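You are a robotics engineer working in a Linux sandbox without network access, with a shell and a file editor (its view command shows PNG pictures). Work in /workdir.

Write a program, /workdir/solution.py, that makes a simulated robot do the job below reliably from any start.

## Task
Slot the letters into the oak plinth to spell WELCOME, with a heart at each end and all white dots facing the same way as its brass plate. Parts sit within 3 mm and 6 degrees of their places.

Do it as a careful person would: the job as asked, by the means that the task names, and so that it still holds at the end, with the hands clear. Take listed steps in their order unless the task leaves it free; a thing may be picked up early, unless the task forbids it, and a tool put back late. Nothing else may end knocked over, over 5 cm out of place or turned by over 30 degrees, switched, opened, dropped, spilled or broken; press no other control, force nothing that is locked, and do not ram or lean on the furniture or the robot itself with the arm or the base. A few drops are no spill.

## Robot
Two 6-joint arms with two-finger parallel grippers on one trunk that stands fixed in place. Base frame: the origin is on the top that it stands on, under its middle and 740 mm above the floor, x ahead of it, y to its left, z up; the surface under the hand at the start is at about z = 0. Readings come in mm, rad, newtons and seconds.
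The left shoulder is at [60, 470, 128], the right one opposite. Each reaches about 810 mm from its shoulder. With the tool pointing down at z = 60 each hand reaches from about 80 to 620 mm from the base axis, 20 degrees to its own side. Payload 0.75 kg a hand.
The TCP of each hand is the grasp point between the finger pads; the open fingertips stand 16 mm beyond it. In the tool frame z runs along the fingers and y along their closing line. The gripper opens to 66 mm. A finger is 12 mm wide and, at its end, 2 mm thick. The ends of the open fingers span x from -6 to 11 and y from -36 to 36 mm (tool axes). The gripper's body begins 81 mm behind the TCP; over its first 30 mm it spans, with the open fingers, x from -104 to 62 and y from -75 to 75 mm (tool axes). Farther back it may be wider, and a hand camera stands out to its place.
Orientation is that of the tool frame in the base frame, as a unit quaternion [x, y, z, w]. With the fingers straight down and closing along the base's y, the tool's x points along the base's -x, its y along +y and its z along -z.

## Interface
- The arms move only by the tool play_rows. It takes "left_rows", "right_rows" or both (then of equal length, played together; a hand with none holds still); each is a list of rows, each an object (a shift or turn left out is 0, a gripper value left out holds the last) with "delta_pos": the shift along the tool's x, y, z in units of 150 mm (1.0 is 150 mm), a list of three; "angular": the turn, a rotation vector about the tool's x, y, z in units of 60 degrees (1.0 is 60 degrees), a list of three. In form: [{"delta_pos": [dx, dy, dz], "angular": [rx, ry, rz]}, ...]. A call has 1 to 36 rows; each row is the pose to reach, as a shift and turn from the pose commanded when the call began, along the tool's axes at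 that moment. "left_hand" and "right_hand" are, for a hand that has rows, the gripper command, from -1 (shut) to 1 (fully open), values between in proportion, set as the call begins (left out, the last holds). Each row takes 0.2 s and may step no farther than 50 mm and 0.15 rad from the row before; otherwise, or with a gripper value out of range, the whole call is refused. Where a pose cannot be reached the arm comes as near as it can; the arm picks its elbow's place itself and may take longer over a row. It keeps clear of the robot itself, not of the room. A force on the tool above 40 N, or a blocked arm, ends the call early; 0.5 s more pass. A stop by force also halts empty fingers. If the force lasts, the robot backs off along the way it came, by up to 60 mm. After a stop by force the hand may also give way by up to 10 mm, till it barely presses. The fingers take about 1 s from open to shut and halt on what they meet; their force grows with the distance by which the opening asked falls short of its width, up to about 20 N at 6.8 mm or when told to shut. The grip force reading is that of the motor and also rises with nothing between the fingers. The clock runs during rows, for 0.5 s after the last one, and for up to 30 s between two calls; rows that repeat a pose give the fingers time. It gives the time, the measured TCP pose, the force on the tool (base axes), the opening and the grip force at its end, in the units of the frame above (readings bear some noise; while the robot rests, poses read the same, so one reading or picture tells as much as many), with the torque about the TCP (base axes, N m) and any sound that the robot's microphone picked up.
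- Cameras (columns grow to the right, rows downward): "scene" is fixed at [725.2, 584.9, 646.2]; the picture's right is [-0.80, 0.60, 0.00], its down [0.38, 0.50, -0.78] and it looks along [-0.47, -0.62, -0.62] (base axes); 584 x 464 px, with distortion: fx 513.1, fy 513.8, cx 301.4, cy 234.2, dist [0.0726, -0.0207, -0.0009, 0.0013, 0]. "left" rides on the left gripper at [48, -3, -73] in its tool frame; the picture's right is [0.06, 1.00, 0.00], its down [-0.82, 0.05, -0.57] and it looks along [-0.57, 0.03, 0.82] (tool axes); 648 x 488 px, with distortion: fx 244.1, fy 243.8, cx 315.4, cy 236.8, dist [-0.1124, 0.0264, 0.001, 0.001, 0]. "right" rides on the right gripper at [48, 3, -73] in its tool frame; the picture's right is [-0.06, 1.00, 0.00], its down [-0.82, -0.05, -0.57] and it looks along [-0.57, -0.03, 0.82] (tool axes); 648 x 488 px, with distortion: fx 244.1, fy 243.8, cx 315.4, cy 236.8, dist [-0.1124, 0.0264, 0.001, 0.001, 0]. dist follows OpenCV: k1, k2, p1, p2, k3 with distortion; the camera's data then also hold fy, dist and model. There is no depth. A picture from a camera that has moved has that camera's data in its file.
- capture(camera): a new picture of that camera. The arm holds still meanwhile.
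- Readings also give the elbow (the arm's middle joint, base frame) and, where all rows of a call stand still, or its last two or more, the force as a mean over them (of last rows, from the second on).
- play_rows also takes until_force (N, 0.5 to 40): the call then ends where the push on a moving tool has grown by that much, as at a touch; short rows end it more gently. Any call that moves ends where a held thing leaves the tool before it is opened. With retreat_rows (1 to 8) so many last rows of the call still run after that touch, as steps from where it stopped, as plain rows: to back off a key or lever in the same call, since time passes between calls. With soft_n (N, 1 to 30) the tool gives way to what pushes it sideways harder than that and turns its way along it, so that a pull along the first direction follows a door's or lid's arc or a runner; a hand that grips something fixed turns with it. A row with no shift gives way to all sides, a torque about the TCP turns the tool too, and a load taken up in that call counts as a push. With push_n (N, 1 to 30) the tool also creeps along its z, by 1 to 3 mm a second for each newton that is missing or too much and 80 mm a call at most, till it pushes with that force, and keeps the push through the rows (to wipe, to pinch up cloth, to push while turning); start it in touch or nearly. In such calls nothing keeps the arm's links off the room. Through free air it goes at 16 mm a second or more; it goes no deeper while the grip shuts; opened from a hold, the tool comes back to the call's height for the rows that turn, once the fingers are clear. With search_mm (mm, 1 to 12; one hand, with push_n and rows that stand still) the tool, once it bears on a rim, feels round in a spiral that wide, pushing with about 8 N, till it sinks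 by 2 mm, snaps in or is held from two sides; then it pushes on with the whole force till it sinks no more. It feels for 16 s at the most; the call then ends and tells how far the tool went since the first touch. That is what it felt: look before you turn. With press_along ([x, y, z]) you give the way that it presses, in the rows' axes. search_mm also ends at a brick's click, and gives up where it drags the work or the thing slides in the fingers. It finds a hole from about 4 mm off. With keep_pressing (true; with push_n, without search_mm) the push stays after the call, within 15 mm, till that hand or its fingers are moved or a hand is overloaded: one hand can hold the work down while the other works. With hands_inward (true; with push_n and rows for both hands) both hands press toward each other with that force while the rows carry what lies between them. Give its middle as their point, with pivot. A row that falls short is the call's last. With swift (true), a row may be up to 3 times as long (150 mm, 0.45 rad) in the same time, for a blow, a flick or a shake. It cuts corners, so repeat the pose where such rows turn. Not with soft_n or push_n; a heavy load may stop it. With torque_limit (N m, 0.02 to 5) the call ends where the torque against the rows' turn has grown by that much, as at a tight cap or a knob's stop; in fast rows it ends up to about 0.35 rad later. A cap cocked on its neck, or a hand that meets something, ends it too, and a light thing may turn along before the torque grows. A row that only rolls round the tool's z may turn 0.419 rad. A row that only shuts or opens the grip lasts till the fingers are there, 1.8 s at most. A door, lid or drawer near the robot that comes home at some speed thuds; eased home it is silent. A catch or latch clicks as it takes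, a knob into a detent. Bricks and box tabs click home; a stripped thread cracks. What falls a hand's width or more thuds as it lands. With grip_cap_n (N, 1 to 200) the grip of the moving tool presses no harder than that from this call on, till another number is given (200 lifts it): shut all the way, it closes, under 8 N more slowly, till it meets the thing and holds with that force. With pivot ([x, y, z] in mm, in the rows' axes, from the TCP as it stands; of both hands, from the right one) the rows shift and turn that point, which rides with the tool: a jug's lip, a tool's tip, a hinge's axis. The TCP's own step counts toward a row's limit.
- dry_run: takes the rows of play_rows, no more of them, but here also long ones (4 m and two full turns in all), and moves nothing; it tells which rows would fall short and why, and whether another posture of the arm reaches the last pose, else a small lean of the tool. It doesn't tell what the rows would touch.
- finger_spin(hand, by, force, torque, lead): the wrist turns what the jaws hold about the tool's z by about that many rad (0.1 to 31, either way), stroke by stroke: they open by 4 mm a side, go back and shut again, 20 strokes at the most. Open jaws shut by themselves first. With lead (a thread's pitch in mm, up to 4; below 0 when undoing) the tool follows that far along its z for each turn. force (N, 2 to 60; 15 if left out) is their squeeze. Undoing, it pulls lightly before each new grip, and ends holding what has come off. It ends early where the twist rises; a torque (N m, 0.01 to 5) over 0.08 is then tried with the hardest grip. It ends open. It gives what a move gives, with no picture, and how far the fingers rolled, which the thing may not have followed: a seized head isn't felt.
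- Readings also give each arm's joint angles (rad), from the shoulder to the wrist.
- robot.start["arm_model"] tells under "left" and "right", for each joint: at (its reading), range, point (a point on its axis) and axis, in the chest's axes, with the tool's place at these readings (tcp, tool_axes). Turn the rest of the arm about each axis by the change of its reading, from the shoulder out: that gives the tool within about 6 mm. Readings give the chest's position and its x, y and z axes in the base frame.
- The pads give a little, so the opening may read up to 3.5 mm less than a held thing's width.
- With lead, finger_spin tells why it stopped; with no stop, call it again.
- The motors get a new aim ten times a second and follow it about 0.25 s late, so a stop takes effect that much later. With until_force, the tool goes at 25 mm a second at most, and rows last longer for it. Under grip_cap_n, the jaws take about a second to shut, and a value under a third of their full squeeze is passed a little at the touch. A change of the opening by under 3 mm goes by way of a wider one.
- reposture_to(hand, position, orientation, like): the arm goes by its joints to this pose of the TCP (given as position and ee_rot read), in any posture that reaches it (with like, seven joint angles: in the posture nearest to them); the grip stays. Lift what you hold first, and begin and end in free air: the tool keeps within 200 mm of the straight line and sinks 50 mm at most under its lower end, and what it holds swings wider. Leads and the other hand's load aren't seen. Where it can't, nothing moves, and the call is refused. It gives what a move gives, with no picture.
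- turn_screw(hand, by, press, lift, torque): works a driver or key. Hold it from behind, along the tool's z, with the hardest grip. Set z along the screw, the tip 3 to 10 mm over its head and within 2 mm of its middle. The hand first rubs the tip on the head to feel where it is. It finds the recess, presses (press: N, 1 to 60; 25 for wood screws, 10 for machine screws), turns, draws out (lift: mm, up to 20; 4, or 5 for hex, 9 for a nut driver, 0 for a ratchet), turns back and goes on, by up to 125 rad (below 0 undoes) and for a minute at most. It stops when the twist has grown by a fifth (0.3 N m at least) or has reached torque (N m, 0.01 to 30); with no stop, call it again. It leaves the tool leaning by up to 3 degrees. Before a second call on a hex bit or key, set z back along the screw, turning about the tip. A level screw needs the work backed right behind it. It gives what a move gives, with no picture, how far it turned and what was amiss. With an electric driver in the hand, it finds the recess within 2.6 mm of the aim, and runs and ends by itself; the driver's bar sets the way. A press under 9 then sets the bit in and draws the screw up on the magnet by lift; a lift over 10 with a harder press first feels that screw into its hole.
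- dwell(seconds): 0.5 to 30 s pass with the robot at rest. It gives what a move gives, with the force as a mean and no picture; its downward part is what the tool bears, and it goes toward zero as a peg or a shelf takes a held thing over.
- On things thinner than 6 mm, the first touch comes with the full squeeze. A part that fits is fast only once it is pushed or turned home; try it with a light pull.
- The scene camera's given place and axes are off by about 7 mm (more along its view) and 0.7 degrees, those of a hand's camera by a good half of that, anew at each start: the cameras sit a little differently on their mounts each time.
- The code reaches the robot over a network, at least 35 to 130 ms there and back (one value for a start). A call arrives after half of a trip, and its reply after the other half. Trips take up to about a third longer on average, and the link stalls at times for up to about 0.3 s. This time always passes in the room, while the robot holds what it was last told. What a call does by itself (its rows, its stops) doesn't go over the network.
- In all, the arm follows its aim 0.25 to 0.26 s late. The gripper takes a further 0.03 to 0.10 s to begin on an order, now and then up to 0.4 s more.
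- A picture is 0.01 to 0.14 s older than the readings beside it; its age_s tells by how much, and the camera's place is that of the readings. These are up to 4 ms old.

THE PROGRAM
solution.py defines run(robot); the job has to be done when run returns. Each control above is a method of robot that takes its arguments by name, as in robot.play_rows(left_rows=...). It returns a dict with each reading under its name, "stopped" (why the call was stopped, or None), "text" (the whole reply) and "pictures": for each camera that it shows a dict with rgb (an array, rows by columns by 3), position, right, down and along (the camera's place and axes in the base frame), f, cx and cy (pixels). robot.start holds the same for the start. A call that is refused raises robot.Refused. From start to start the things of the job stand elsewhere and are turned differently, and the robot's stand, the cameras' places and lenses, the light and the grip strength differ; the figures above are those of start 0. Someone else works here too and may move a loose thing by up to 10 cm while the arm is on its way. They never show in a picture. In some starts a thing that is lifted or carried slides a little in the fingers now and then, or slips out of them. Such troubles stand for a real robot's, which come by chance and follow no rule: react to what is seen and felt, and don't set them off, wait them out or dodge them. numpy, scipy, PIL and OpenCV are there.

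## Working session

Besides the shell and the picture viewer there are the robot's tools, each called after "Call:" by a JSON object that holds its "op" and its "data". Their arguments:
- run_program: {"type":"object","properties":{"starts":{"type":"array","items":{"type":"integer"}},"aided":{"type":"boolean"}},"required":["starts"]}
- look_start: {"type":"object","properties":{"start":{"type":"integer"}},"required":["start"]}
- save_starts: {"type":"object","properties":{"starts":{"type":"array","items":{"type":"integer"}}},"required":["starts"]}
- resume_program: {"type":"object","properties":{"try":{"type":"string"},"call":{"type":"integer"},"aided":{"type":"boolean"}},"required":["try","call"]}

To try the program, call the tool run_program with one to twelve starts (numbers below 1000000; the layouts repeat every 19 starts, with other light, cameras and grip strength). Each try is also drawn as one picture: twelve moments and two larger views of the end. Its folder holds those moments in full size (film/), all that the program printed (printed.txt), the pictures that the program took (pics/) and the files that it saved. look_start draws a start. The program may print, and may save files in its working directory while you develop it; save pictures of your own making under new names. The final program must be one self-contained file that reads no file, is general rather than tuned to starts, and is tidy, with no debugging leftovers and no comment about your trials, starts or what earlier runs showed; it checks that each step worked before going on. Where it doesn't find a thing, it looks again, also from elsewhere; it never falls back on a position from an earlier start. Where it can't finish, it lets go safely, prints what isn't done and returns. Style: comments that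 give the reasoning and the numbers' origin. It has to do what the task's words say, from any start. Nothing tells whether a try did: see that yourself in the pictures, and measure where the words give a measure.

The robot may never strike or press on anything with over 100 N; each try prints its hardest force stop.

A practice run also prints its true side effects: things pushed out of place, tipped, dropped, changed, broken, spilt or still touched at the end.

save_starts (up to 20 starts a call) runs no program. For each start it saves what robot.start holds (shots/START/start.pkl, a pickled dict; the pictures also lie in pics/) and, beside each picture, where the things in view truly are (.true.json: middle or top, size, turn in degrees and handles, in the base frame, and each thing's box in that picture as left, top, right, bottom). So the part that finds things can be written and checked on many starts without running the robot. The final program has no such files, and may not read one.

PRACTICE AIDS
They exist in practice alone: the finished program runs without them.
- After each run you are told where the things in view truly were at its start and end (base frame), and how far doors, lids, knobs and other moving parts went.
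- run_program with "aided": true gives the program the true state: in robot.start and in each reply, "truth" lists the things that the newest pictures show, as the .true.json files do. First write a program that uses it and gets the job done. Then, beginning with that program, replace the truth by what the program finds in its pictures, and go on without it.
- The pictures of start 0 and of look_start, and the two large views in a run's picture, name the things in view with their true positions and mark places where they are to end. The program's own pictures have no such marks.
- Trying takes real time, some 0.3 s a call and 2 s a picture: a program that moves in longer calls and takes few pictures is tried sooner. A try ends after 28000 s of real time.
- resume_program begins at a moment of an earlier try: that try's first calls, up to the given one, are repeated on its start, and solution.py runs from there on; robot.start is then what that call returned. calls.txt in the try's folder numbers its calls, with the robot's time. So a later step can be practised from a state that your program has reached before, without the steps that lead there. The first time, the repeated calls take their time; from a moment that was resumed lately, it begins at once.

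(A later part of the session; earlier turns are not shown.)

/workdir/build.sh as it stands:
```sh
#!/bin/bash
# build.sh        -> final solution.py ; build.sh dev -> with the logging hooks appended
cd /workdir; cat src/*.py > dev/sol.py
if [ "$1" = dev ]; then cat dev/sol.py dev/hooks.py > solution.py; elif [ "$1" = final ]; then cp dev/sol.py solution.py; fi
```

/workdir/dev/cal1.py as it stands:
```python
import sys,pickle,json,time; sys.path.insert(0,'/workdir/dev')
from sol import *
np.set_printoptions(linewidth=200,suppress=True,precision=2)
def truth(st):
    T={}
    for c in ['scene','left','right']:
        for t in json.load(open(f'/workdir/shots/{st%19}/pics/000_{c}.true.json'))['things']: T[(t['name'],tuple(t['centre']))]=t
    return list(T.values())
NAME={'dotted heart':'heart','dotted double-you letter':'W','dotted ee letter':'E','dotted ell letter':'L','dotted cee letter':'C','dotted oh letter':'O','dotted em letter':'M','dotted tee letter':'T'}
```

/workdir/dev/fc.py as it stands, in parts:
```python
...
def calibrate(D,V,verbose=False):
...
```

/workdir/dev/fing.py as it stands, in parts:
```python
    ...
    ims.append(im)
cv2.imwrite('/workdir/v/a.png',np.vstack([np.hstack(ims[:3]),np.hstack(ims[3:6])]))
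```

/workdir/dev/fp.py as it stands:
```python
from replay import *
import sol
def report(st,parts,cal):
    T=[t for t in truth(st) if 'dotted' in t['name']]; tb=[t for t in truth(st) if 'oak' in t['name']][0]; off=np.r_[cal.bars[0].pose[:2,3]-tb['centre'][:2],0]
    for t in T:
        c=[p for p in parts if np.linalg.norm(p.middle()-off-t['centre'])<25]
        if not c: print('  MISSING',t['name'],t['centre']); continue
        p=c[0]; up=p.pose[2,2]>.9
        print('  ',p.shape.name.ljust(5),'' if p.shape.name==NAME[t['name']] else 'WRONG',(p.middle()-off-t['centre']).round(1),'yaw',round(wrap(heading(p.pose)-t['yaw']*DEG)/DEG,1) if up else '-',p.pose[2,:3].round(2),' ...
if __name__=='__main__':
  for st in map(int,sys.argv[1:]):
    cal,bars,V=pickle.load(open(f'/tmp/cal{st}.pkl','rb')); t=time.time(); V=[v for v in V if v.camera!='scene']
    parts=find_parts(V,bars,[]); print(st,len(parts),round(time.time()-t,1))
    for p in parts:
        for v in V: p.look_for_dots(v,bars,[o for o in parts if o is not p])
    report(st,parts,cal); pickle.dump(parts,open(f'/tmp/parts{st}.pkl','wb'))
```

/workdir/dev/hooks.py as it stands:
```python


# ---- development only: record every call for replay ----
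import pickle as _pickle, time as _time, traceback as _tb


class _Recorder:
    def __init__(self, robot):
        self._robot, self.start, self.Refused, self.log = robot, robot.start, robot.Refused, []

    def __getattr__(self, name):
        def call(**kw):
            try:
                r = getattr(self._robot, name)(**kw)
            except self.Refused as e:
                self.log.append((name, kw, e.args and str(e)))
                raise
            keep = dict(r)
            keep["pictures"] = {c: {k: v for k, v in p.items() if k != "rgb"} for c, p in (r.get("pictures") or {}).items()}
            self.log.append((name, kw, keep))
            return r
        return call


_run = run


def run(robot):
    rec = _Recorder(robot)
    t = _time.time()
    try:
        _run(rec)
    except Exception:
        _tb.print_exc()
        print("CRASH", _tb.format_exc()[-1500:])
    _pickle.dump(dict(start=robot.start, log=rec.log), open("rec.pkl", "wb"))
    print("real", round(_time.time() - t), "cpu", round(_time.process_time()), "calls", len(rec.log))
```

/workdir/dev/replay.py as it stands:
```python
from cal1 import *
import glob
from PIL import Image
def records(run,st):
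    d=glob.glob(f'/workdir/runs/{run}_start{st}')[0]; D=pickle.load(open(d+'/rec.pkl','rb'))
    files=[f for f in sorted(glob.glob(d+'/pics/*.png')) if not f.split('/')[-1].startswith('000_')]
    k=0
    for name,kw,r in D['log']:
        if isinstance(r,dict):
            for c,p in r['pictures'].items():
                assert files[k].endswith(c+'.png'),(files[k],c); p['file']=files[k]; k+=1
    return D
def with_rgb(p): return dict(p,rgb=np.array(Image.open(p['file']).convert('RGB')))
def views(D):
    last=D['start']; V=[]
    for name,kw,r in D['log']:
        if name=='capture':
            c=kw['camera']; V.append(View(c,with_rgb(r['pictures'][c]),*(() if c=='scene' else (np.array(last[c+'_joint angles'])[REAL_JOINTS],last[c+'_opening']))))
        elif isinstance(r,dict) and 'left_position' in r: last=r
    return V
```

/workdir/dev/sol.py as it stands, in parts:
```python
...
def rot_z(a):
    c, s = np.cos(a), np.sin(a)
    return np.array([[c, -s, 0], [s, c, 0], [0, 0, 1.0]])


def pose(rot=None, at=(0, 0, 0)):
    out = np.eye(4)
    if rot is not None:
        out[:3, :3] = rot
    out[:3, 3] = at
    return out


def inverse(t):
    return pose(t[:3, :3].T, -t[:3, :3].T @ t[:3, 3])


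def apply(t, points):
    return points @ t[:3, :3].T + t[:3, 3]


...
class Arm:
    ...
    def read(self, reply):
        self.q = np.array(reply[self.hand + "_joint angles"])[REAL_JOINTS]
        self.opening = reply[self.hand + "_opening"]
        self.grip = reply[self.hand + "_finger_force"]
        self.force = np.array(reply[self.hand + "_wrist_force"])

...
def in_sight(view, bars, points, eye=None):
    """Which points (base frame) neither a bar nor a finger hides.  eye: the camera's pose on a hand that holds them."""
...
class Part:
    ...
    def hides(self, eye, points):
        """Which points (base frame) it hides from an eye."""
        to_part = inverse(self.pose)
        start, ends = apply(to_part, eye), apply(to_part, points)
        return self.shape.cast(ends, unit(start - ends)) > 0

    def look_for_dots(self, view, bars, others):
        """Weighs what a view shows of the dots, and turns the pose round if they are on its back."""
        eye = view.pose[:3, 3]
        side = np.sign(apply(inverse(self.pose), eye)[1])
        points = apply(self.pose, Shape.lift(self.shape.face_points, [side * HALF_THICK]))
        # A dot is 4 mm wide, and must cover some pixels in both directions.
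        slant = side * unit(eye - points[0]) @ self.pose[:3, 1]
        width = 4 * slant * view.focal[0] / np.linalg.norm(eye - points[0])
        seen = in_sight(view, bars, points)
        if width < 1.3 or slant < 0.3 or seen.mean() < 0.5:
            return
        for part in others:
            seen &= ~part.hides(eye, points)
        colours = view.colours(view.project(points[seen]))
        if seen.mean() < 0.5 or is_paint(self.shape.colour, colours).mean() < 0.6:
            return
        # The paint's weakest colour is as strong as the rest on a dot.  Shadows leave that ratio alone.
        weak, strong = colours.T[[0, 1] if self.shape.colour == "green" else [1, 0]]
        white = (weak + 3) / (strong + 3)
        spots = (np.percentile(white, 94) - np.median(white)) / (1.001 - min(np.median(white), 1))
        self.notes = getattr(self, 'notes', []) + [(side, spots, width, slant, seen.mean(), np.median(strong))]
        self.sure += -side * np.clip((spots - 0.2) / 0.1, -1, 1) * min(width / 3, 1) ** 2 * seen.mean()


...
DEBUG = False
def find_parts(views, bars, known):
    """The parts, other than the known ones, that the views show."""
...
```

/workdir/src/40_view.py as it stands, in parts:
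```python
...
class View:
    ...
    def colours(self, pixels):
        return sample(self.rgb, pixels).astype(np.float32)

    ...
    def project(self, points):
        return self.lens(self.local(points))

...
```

```bash
cd /workdir/dev; python fp.py 19 25 26 29 30 | awk '{ if (NF<4 || /MISS|WRONG|heart/) print }'; cat > dots.py <<'EOF'
from replay import *
R=[]
for st in (19,22,24,25,26,29,30):
    cal,bars,V=pickle.load(open(f'/tmp/cal{st}.pkl','rb')); parts=pickle.load(open(f'/tmp/parts{st}.pkl','rb'))
    for p in parts:
        s=np.sign(p.sure) if p.sure else 0
        for side,spots,width,slant,seen,strong in getattr(p,'notes',[]): R.append((p.shape.colour=='pink',side*s<0,spots,width,slant,seen,strong,st))
R=np.array(R)
for pink in (0,1):
  for dotted in (0,1):
    for lo,hi in ((1.3,1.7),(1.7,2.3),(2.3,9)):
        r=R[(R[:,0]==pink)&(R[:,1]==dotted)&(R[:,3]>lo)&(R[:,3]<=hi)]
        if len(r): print('pink' if pink else 'green','dotted' if dotted else 'plain',lo,len(r),np.percentile(r[:,2],[0,10,50,90,100]))
print(R[(R[:,1]==0)&(R[:,2]>.12)]); print(R[(R[:,1]==1)&(R[:,2]<.2)])
EOF
python dots.py
```

```text
19 10 7.5
   heart  [ 2.  -4.4  0.3] yaw 0.9 [-0.   -0.01  1.  ] low -0.1 rim 0.96 [2007.9     0.99] sure 1.7
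   heart  [-2.4 -3.5  0.4] yaw -179.7 [-0. -0.  1.] low 0.0 rim 0.83 [2280.13    0.97] sure -2.9
25 10 8.3
   heart  [0.3 0.8 0.6] yaw -180.0 [0. 0. 1.] low 0.2 rim 0.61 [1213.3     0.92] sure -0.8
   heart  [1.6 0.2 0.3] yaw -0.6 [ 0. -0.  1.] low 0.0 rim 0.79 [2541.6     0.91] sure 2.7
26 10 7.1
   heart  [ 0.7 -0.7  0.5] yaw 0.2 [ 0. -0.  1.] low 0.2 rim 0.9 [1752.98    0.98] sure 2.2
   heart  [-0.2 -0.4  0.9] yaw -179.0 [0. 0. 1.] low 0.6 rim 0.87 [1156.17    0.96] sure -0.2
29 10 7.4
   heart  [ 1.7 -2.2  0.6] yaw 179.8 [0. 0. 1.] low 0.2 rim 0.91 [1505.01    0.98] sure -0.6
   heart  [ 0.8 -1.8  0.8] yaw - [-1.    0.    0.02] low 0.3 rim 0.88 [1967.17    0.98] sure 0.6
30 10 8.0
   heart  [-1.2  2.8  0.6] yaw - [-1.    0.01  0.02] low 0.2 rim 0.88 [2080.96    0.97] sure 1.6
   heart  [0.9 2.1 0.3] yaw -0.4 [-0.  0.  1.] low -0.1 rim 0.88 [2314.62    0.97] sure 2.1
green plain 1.3 41 [0.03 0.05 0.12 0.18 0.29]
green plain 1.7 42 [0.01 0.02 0.06 0.09 0.14]
green plain 2.3 17 [0.01 0.02 0.03 0.07 0.07]
green dotted 1.3 34 [0.27 0.34 0.47 0.74 0.91]
green dotted 1.7 35 [0.33 0.49 0.67 0.86 1.  ]
green dotted 2.3 16 [0.5  0.61 0.73 0.82 1.11]
pink plain 1.3 11 [0.02 0.03 0.04 0.07 0.33]
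pink plain 1.7 11 [0.02 0.02 0.03 0.03 0.12]
pink plain 2.3 1 [0.02 0.02 0.02 0.02 0.02]
pink dotted 1.3 11 [0.33 0.33 0.38 0.47 0.51]
pink dotted 1.7 10 [0.3  0.33 0.5  0.55 0.78]
pink dotted 2.3 5 [0.41 0.43 0.55 0.61 0.61]
[[  0.     0.     0.14   1.68   0.74   1.   113.    19.  ]
 [  0.     0.     0.13   1.53   0.85   1.   159.    19.  ]
 [  0.     0.     0.12   1.47   0.91   1.   175.    19.  ]
 [  0.     0.     0.22   1.31   0.61   1.   108.    22.  ]
 [  0.     0.     0.13   1.66   0.89   1.    96.    22.  ]
 [  0.     0.     0.13   1.5    0.5    1.    93.    22.  ]
 [  0.     0.     0.13   1.31   0.5    1.   207.    22.  ]
 [  0.     0.     0.13   1.5    0.41   1.   136.    24.  ]
 [  0.     0.     0.13   1.81   0.6    1.   214.    24.  ]
 [  0.     0.     0.18   1.4    0.62   1.   109.    24.  ]
 [  0.     0.     0.17   1.33   0.53   1.    86.    26.  ]
 [  0.     0.     0.15   1.57   0.9    1.    80.    26.  ]
 [  0.     0.     0.17   1.44   0.37   1.    80.    29.  ]
 [  0.     0.     0.15   1.33   0.95   1.    95.    29.  ]
 [  0.     0.     0.18   1.56   0.54   1.    92.    29.  ]
 [  0.     0.     0.14   1.56   0.53   1.    96.    29.  ]
 [  0.     0.     0.14   1.34   0.52   0.87  91.    29.  ]
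 [  0.     0.     0.29   1.32   0.59   1.   104.    29.  ]
 [  0.     0.     0.27   1.34   0.44   1.    84.    30.  ]
 [  0.     0.     0.14   1.81   0.55   1.    79.    30.  ]
 [  1.     0.     0.33   1.5    0.95   0.82 193.    30.  ]]
[]
```

```bash
cd /workdir/dev; python - <<'EOF'
from replay import *
rows=[]
for st in (19,22,24,25,26,29,30):
    cal,bars,V=pickle.load(open(f'/tmp/cal{st}.pkl','rb')); b=bars[0]; out={-1:[],1:[]}
    for v in V:
        e=apply(inverse(b.pose),v.pose[:3,3]); side=int(np.sign(e[1]))
        if abs(e[1])<60: continue
        x,z=np.meshgrid(np.arange(-120,120,1.),np.arange(35,-5,-1.)); P=apply(b.pose,np.stack([x,0*x+side*36.3,z],-1))
        seen=in_sight(v,bars[1:],P.reshape(-1,3)).mean(); e[1]-=side*36; res=v.focal[0]/np.linalg.norm(e)*abs(e[1])/np.hypot(e[1],e[2])
        if seen>.7:
            im=v.colours(v.project(P)).astype(np.uint8)[...,::-1].copy(); cv2.putText(im,f'{v.camera[0]}{res:.2f}',(0,10),0,.35,(0,255,255)); out[side].append((res,im))
    for s in (-1,1):
        l=[i for r,i in sorted(out[s],key=lambda a:-a[0])][:6]; rows.append(np.hstack(l+[np.zeros((40,240,3),np.uint8)]*(6-len(l))))
cv2.imwrite('/workdir/v/a.png',np.vstack(rows))
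EOF
```

```text
(no output)
```

View /workdir/v/a.png

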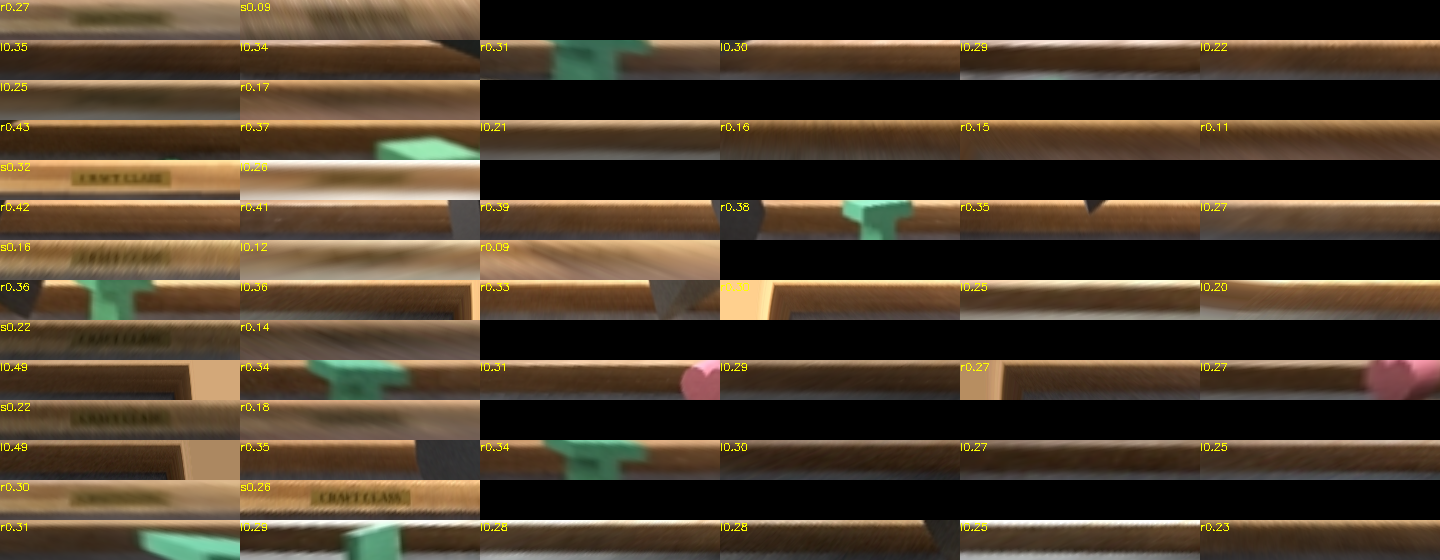

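```bash
cd /workdir; python - <<'EOF'
s=open('src/65_parts.py').read()
s=s.replace('''        self.notes = getattr(self, 'notes', []) + [(side, spots, width, slant, seen.mean(), np.median(strong))]
        self.sure += -side * np.clip((spots - 0.2) / 0.1, -1, 1) * min(width / 3, 1) ** 2 * seen.mean()
''','''        # A plain face gives under 0.15, a dotted one over 0.33.
        self.sure -= side * np.clip((spots - 0.24) / 0.12, -1, 1) * min(width / 3, 1) ** 2 * seen.mean()
        if self.sure < 0:
            self.pose, self.sure = self.pose @ pose(rot_z(np.pi)), -self.sure


def plate_evidence(view, bars, plinth, parts):
    """Above 0 if a view says that the plate is on the plinth's -y side, below 0 if on its other side."""
    eye = apply(inverse(plinth.pose), view.pose[:3, 3])
    side = np.sign(eye[1])
    eye[1] -= side * plinth.size[1] / 2
    # Pixels to a mm of the side's height.
    fineness = view.focal[0] / np.linalg.norm(eye) * side * eye[1] / np.hypot(eye[1], eye[2])
    steps = []
    # The plate is 100 x 16 mm, in the middle of the side.  Both its ends must show the same step in colour.
    for end in (-1, 1):
        means = []
        for xs in (np.arange(22, 46, 2.0), np.arange(55, 80, 2.0)):
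            points = apply(plinth.pose, np.array([(end * x, side * (plinth.size[1] / 2 + 1), z)
                                                  for x in xs for z in (11, 14, 17)]))
            seen = in_sight(view, bars, points)
            for part in parts:
                seen &= ~part.hides(view.pose[:3, 3], points)
            if seen.mean() < 0.5 or fineness < 0.12:
                return 0.0
            means.append(np.log(np.median(view.colours(view.project(points[seen])), 0) + 10))
        steps.append(means[1] - means[0])
    contrast = np.sqrt(max(steps[0] @ steps[1], 0))
    if DEBUG: print('plate', view.camera, side, round(fineness,2), round(contrast,2), steps[0], steps[1])
    return -side * np.clip((contrast - 0.14) / 0.08, -1, 1) * min(fineness / 0.5, 1) ** 2
''')
open('src/65_parts.py','w').write(s)
EOF
./build.sh; cd dev; python - <<'EOF'
from fc import *
import sol
for st in (19,21,22,24,29):
    if st==21: D=records('010',st); V=views(D); cal,bars=calibrate(D,V); parts=find_parts(V[1:],bars,[])
    else: cal,bars,V=pickle.load(open(f'/tmp/cal{st}.pkl','rb')); parts=pickle.load(open(f'/tmp/parts{st}.pkl','rb'))
    sol.DEBUG=True; print(st,sum(plate_evidence(v,bars,bars[0],parts) for v in V)); sol.DEBUG=False
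EOF
```

```text
plate right -1.0 0.27 0.71 [0.4  0.39 0.55] [0.3  0.3  0.48]
plate left 1.0 0.22 0.13 [0.09 0.08 0.09] [0.07 0.07 0.05]
plate left 1.0 0.35 0.08 [0.03 0.01 0.03] [0.08 0.07 0.08]
plate left 1.0 0.3 0.09 [0.03 0.06 0.1 ] [0.06 0.06 0.04]
plate left 1.0 0.29 0.0 [-0.07 -0.06 -0.03] [0.07 0.06 0.06]
19 1.2621900305202496
plate scene -1.0 0.27 0.07 [0.01 0.04 0.06] [0.02 0.03 0.05]
plate right 1.0 0.27 0.21 [0.12 0.02 0.03] [0.28 0.22 0.26]
plate right -1.0 0.24 0.0 [0.   0.01 0.  ] [ 0.01  0.   -0.01]
21 -0.7390039181123326
plate right 1.0 0.16 0.03 [0.01 0.02 0.  ] [0.04 0.03 0.02]
plate right 1.0 0.43 0.08 [0.03 0.02 0.04] [0.06 0.06 0.07]
plate right 1.0 0.15 0.03 [0.03 0.05 0.03] [0.01 0.   0.02]
plate right -1.0 0.17 0.08 [0.2  0.19 0.19] [ 0.04  0.03 -0.03]
plate left -1.0 0.25 0.23 [0.18 0.13 0.15] [0.14 0.08 0.12]
plate left 1.0 0.21 0.02 [0.04 0.03 0.07] [0.01 0.   0.  ]
22 1.1346945741539407
plate scene -1.0 0.32 0.76 [0.35 0.33 0.62] [0.35 0.3  0.57]
plate right 1.0 0.35 0.0 [-0.04 -0.03  0.  ] [0.04 0.05 0.06]
plate right 1.0 0.39 0.08 [-0.01  0.02  0.11] [0.04 0.04 0.06]
plate right 1.0 0.41 0.03 [0.   0.03 0.08] [0.02 0.01 0.01]
plate right 1.0 0.42 0.08 [0.01 0.01 0.07] [0.03 0.05 0.08]
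plate right 1.0 0.2 0.03 [0.01 0.03 0.02] [0.02 0.   0.02]
plate left 1.0 0.27 0.02 [0.   0.02 0.06] [0.03 0.01 0.  ]
plate left 1.0 0.22 0.0 [-0.03 -0.05 -0.03] [0.16 0.12 0.21]
plate left -1.0 0.26 0.42 [0.2  0.19 0.28] [0.22 0.2  0.33]
plate left 1.0 0.16 0.05 [-0.17 -0.08 -0.1 ] [-0.04  0.01  0.02]
24 3.517198956093719
plate scene -1.0 0.22 0.61 [0.32 0.3  0.52] [0.27 0.24 0.41]
plate right 1.0 0.18 0.0 [ 0.    0.   -0.02] [0.02 0.03 0.02]
plate right 1.0 0.14 0.0 [ 0.02  0.   -0.02] [0.02 0.05 0.05]
plate right -1.0 0.18 0.4 [0.26 0.24 0.24] [0.2  0.22 0.24]
plate left 1.0 0.19 0.02 [ 0.01  0.   -0.02] [0.07 0.04 0.  ]
plate left 1.0 0.3 0.1 [0.02 0.02 0.1 ] [0.05 0.05 0.07]
plate left 1.0 0.25 0.07 [0.01 0.02 0.02] [0.08 0.07 0.1 ]
plate left 1.0 0.27 0.0 [-0.03  0.    0.07] [-0.02 -0.02 -0.07]
29 1.410488370624301
```

```bash
cd /workdir && ls && wc -l src/*.py && cat build.sh
```

```text
build.sh
dev
mont.py
pics
runs
shots
solution.py
src
start0
v
   88 src/10_geometry.py
   64 src/20_kinematics.py
  113 src/25_arm.py
  204 src/30_shapes.py
  160 src/40_view.py
  321 src/50_map.py
   97 src/60_fit.py
  232 src/65_parts.py
   62 src/70_room.py
 1341 total
#!/bin/bash
# build.sh        -> final solution.py ; build.sh dev -> with the logging hooks appended
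cd /workdir; cat src/*.py > dev/sol.py
if [ "$1" = dev ]; then cat dev/sol.py dev/hooks.py > solution.py; elif [ "$1" = final ]; then cp dev/sol.py solution.py; fi
```

```bash
cd /workdir && cat src/10_geometry.py src/20_kinematics.py src/25_arm.py
```

```text
import cv2
import numpy as np
from scipy import ndimage
from scipy.spatial.transform import Rotation

# ---------------------------------------------------------------------------
# Rigid motions.  Lengths are in mm, angles in rad, poses are 4 x 4 matrices.
# ---------------------------------------------------------------------------

DEG = np.pi / 180
UP = np.array([0.0, 0.0, 1.0])


def rot_x(a):
    c, s = np.cos(a), np.sin(a)
    return np.array([[1.0, 0, 0], [0, c, -s], [0, s, c]])


def rot_y(a):
    c, s = np.cos(a), np.sin(a)
    return np.array([[c, 0, s], [0, 1.0, 0], [-s, 0, c]])


def rot_z(a):
    c, s = np.cos(a), np.sin(a)
    return np.array([[c, -s, 0], [s, c, 0], [0, 0, 1.0]])


def pose(rot=None, at=(0, 0, 0)):
    out = np.eye(4)
    if rot is not None:
        out[:3, :3] = rot
    out[:3, 3] = at
    return out


def inverse(t):
    return pose(t[:3, :3].T, -t[:3, :3].T @ t[:3, 3])


def apply(t, points):
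    return points @ t[:3, :3].T + t[:3, 3]


def shifted(t, by):
    return pose(t[:3, :3], t[:3, 3] + by)


def from_twist(x):
    """The pose of a shift x[:3] and a rotation vector x[3:]."""
    return pose(cv2.Rodrigues(np.array(x[3:], float))[0], x[:3])


def to_twist(t):
    return np.r_[t[:3, 3], Rotation.from_matrix(t[:3, :3]).as_rotvec()]


def gap(a, b):
    """Distance and angle between two poses."""
    cos = (np.sum(a[:3, :3] * b[:3, :3]) - 1) / 2
    return np.linalg.norm(a[:3, 3] - b[:3, 3]), np.arccos(np.clip(cos, -1, 1))


def between(a, b, share):
    return a @ from_twist(share * to_twist(inverse(a) @ b))


def adjoint(t):
    """Takes a small twist given in the frame t to the frame in which t is given."""
    rot = t[:3, :3]
    out = np.zeros((6, 6))
    out[:3, :3] = out[3:, 3:] = rot
    out[:3, 3:] = np.cross(t[:3, 3], rot.T).T
    return out


def unit(v):
    return v / np.maximum(np.linalg.norm(v, axis=-1, keepdims=True), 1e-9)


def heading(t):
    return np.arctan2(t[1, 0], t[0, 0])


def wrap(a):
    return (a + np.pi) % (2 * np.pi) - np.pi


# ---------------------------------------------------------------------------
# Arm kinematics.  The lengths and limits are those of robot.start["arm_model"];
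# its third joint is a dummy and is left out.  The left arm mirrors the right.
# ---------------------------------------------------------------------------

HANDS = ("right", "left")
MIRROR = {"right": 1.0, "left": -1.0}
SHOULDER = {"right": np.array([60.0, -470.0, 128.0]), "left": np.array([60.0, 470.0, 128.0])}
UPPER_ARM = np.array([59.55, 0.0, 300.0])
FOREARM = 300.0
WRIST_TO_TCP = 199.8
JOINT_LOW = np.array([-3.054, -1.815, 0.035, -3.054, -1.832, -3.054])
JOINT_HIGH = np.array([3.054, 1.221, 3.106, 3.054, 2.199, 3.054])
REAL_JOINTS = [0, 1, 3, 4, 5, 6]


def other(hand):
    return HANDS[hand == "right"]


def chain(hand, q):
    """The tool's pose, and a point on each joint's axis and that axis."""
    side, shoulder = MIRROR[hand], SHOULDER[hand]
    waist = rot_z(side * q[0])
    upper = waist @ rot_y(q[1])
    elbow = shoulder + upper @ UPPER_ARM
    fore = upper @ rot_y(q[2])
    wrist = elbow + FOREARM * fore[:, 2]
    rolled = fore @ rot_z(side * q[3])
    bent = rolled @ rot_y(q[4])
    tool = pose(bent @ rot_z(side * q[5]), wrist + WRIST_TO_TCP * bent[:, 2])
    points = np.array([shoulder, shoulder, elbow, wrist, wrist, wrist])
    axes = np.array([side * UP, waist[:, 1], waist[:, 1], side * fore[:, 2], rolled[:, 1], side * bent[:, 2]])
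    return tool, points, axes


def forward(hand, q):
    return chain(hand, q)[0]


def jacobian(hand, q):
    """The tool's pose, and its twist in its own axes for a turn of each joint."""
    tool, points, axes = chain(hand, q)
    rot = tool[:3, :3]
    return tool, np.c_[np.cross(axes, tool[:3, 3] - points) @ rot, axes @ rot].T


def backward(hand, tool):
    """Joint angles for a tool pose, elbow up and wrist bent down; None if it is too far."""
    side = MIRROR[hand]
    wrist = tool[:3, 3] - WRIST_TO_TCP * tool[:3, 2] - SHOULDER[hand]
    upper, kink = np.linalg.norm(UPPER_ARM), np.arctan2(UPPER_ARM[0], UPPER_ARM[2])
    cos = (wrist @ wrist - upper ** 2 - FOREARM ** 2) / (2 * upper * FOREARM)
    if abs(cos) >= 1:
        return None
    fold = np.arccos(cos)
    waist = np.arctan2(wrist[1], wrist[0])
    lift = (np.arctan2(np.hypot(wrist[0], wrist[1]), wrist[2])
            - np.arctan2(FOREARM * np.sin(fold), upper + FOREARM * cos) - kink)
    rest = (rot_z(waist) @ rot_y(lift + fold + kink)).T @ tool[:3, :3]
    return np.array([side * waist, lift, fold + kink, side * np.arctan2(rest[1, 2], rest[0, 2]),
                     np.arccos(np.clip(rest[2, 2], -1, 1)), side * np.arctan2(rest[2, 1], -rest[2, 0])])


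# ---------------------------------------------------------------------------
# Moving an arm
# ---------------------------------------------------------------------------

class Stopped(Exception):
    """A move ended early."""


class Arm:
    """Drives one arm to given joint readings.

    Friction lets each soft joint rest anywhere within a band round its aim, and gravity shifts
    that band.  So each joint is aimed beyond its goal by the edge of the band towards which it
    moves.  The band's middle and half width are tracked by a small Kalman filter.
    """

    # Aim minus reading, measured over many moves (rad): middle and half width.
    SAG = np.array([0.0, -20.0, -6.0, 2.0, 0.0, 0.0]) / 1000
    PLAY = np.array([3.0, 17.0, 7.0, 4.0, 4.0, 4.0]) / 1000
    # The joints read in steps of 1.5 mrad.
    GRAIN = 0.0008

    def __init__(self, robot, hand):
        self.robot, self.hand = robot, hand
        self.band = np.stack([self.SAG, self.PLAY], 1)
        self.band_cov = np.tile(np.diag([0.004, 0.003]) ** 2, (6, 1, 1))
        self.aim = None
        self.read(robot.start)

    def read(self, reply):
        self.q = np.array(reply[self.hand + "_joint angles"])[REAL_JOINTS]
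        self.opening = reply[self.hand + "_opening"]
        self.grip = reply[self.hand + "_finger_force"]
        self.force = np.array(reply[self.hand + "_wrist_force"])

    def sync(self):
        """Rows count from the commanded pose, which no reading tells; a move by joints sets it."""
        self.aim = self.q + self.band[:, 0]
        tool = forward(self.hand, self.aim)
        self.read(self.robot.reposture_to(hand=self.hand, position=tool[:3, 3].tolist(),
                                          orientation=Rotation.from_matrix(tool[:3, :3]).as_quat().tolist(),
                                          like=np.insert(self.aim, 2, 0.0).tolist()))

    def rows(self, aims):
        here = inverse(forward(self.hand, self.aim))
        twists = [to_twist(here @ forward(self.hand, aim)) for aim in aims]
        return {self.hand + "_rows": [{"delta_pos": (t[:3] / 150).tolist(), "angular": (t[3:] / (60 * DEG)).tolist()}
                                      for t in twists]}

    def play(self, aims, **options):
        """Plays aims, in as many calls as it takes to keep each under 36 rows and half a turn."""
        while aims:
            here = forward(self.hand, self.aim)
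            count = next((k for k, aim in enumerate(aims) if k == 36 or gap(here, forward(self.hand, aim))[1] > 2.9),
                         len(aims))
            reply = self.robot.play_rows(**self.rows(aims[:count]), **options)
            self.read(reply)
            if reply["stopped"]:
                self.aim = self.q + self.band[:, 0]
                raise Stopped(reply["stopped"])
            self.aim, aims = aims[count - 1], aims[count:]

    def follow(self, path, step=45.0, learn=True, **options):
        """Moves along a list of joint readings, by at most step (mm) a row."""
        aims, q, way = [self.aim], self.q, np.zeros(6)
        for goal in subdivide(self.hand, [self.q] + list(path), 10.0)[1:]:
            moves = np.abs(goal - q) > self.GRAIN
            way = np.where(moves, np.sign(goal - q), way)
            # A joint that turns back crosses its band before it moves.
            lead = self.band[:, 0] + way * self.band[:, 1]
            aims += [np.where(moves, q + lead, aims[-1]), np.where(moves, goal + lead, aims[-1])]
            q = np.where(moves, goal, q)
        before = self.q
        self.play(paced(self.hand, aims, step), **options)
        if learn:
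            self.learn(way, np.abs(self.q - before).max())
        return way

    def learn(self, way, travel):
        for j in np.flatnonzero(way):
            cov, seen = self.band_cov[j], np.array([1.0, way[j]])
            cov += np.diag([0.003, 0.001]) ** 2 * (travel + 0.05)
            gain = cov @ seen / (seen @ cov @ seen + 0.002 ** 2)
            self.band[j] += gain * np.clip(self.aim[j] - self.q[j] - seen @ self.band[j], -0.01, 0.01)
            cov -= np.outer(gain, seen @ cov)


def lengths(hand, path):
    """The steps of a joint path in mm.  A row may go 50 mm or 0.15 rad, so a rad counts as 330 mm."""
    tools = [forward(hand, q) for q in path]
    steps = np.array([gap(a, b) for a, b in zip(tools, tools[1:])]) * [1, 330]
    return np.maximum(steps.max(1), 200 * np.abs(np.diff(path, axis=0)).max(1))


def subdivide(hand, path, step):
    """Fills a joint path in with points about step (mm) apart."""
    out = [path[0]]
    for a, b in zip(path, path[1:]):
        count = int(lengths(hand, np.linspace(a, b, 5)).sum() / step) + 1
        out += list(np.linspace(a, b, count + 1)[1:])
    return out


def paced(hand, path, step):
    """Rows along a joint path.  They shorten to 2 mm at its end, as the arm stops wide of a long row."""
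    along = np.r_[0, np.cumsum(lengths(hand, path) + 1e-9)]
    left = [0.0]
    while left[-1] < along[-1]:
        left.append(left[-1] + min(step, 2 + 0.45 * left[-1]))
    marks = along[-1] * (1 - np.array(left[-2::-1]) / left[-1])
    return list(np.array([np.interp(marks, along, joint) for joint in np.transpose(path)]).T)
```

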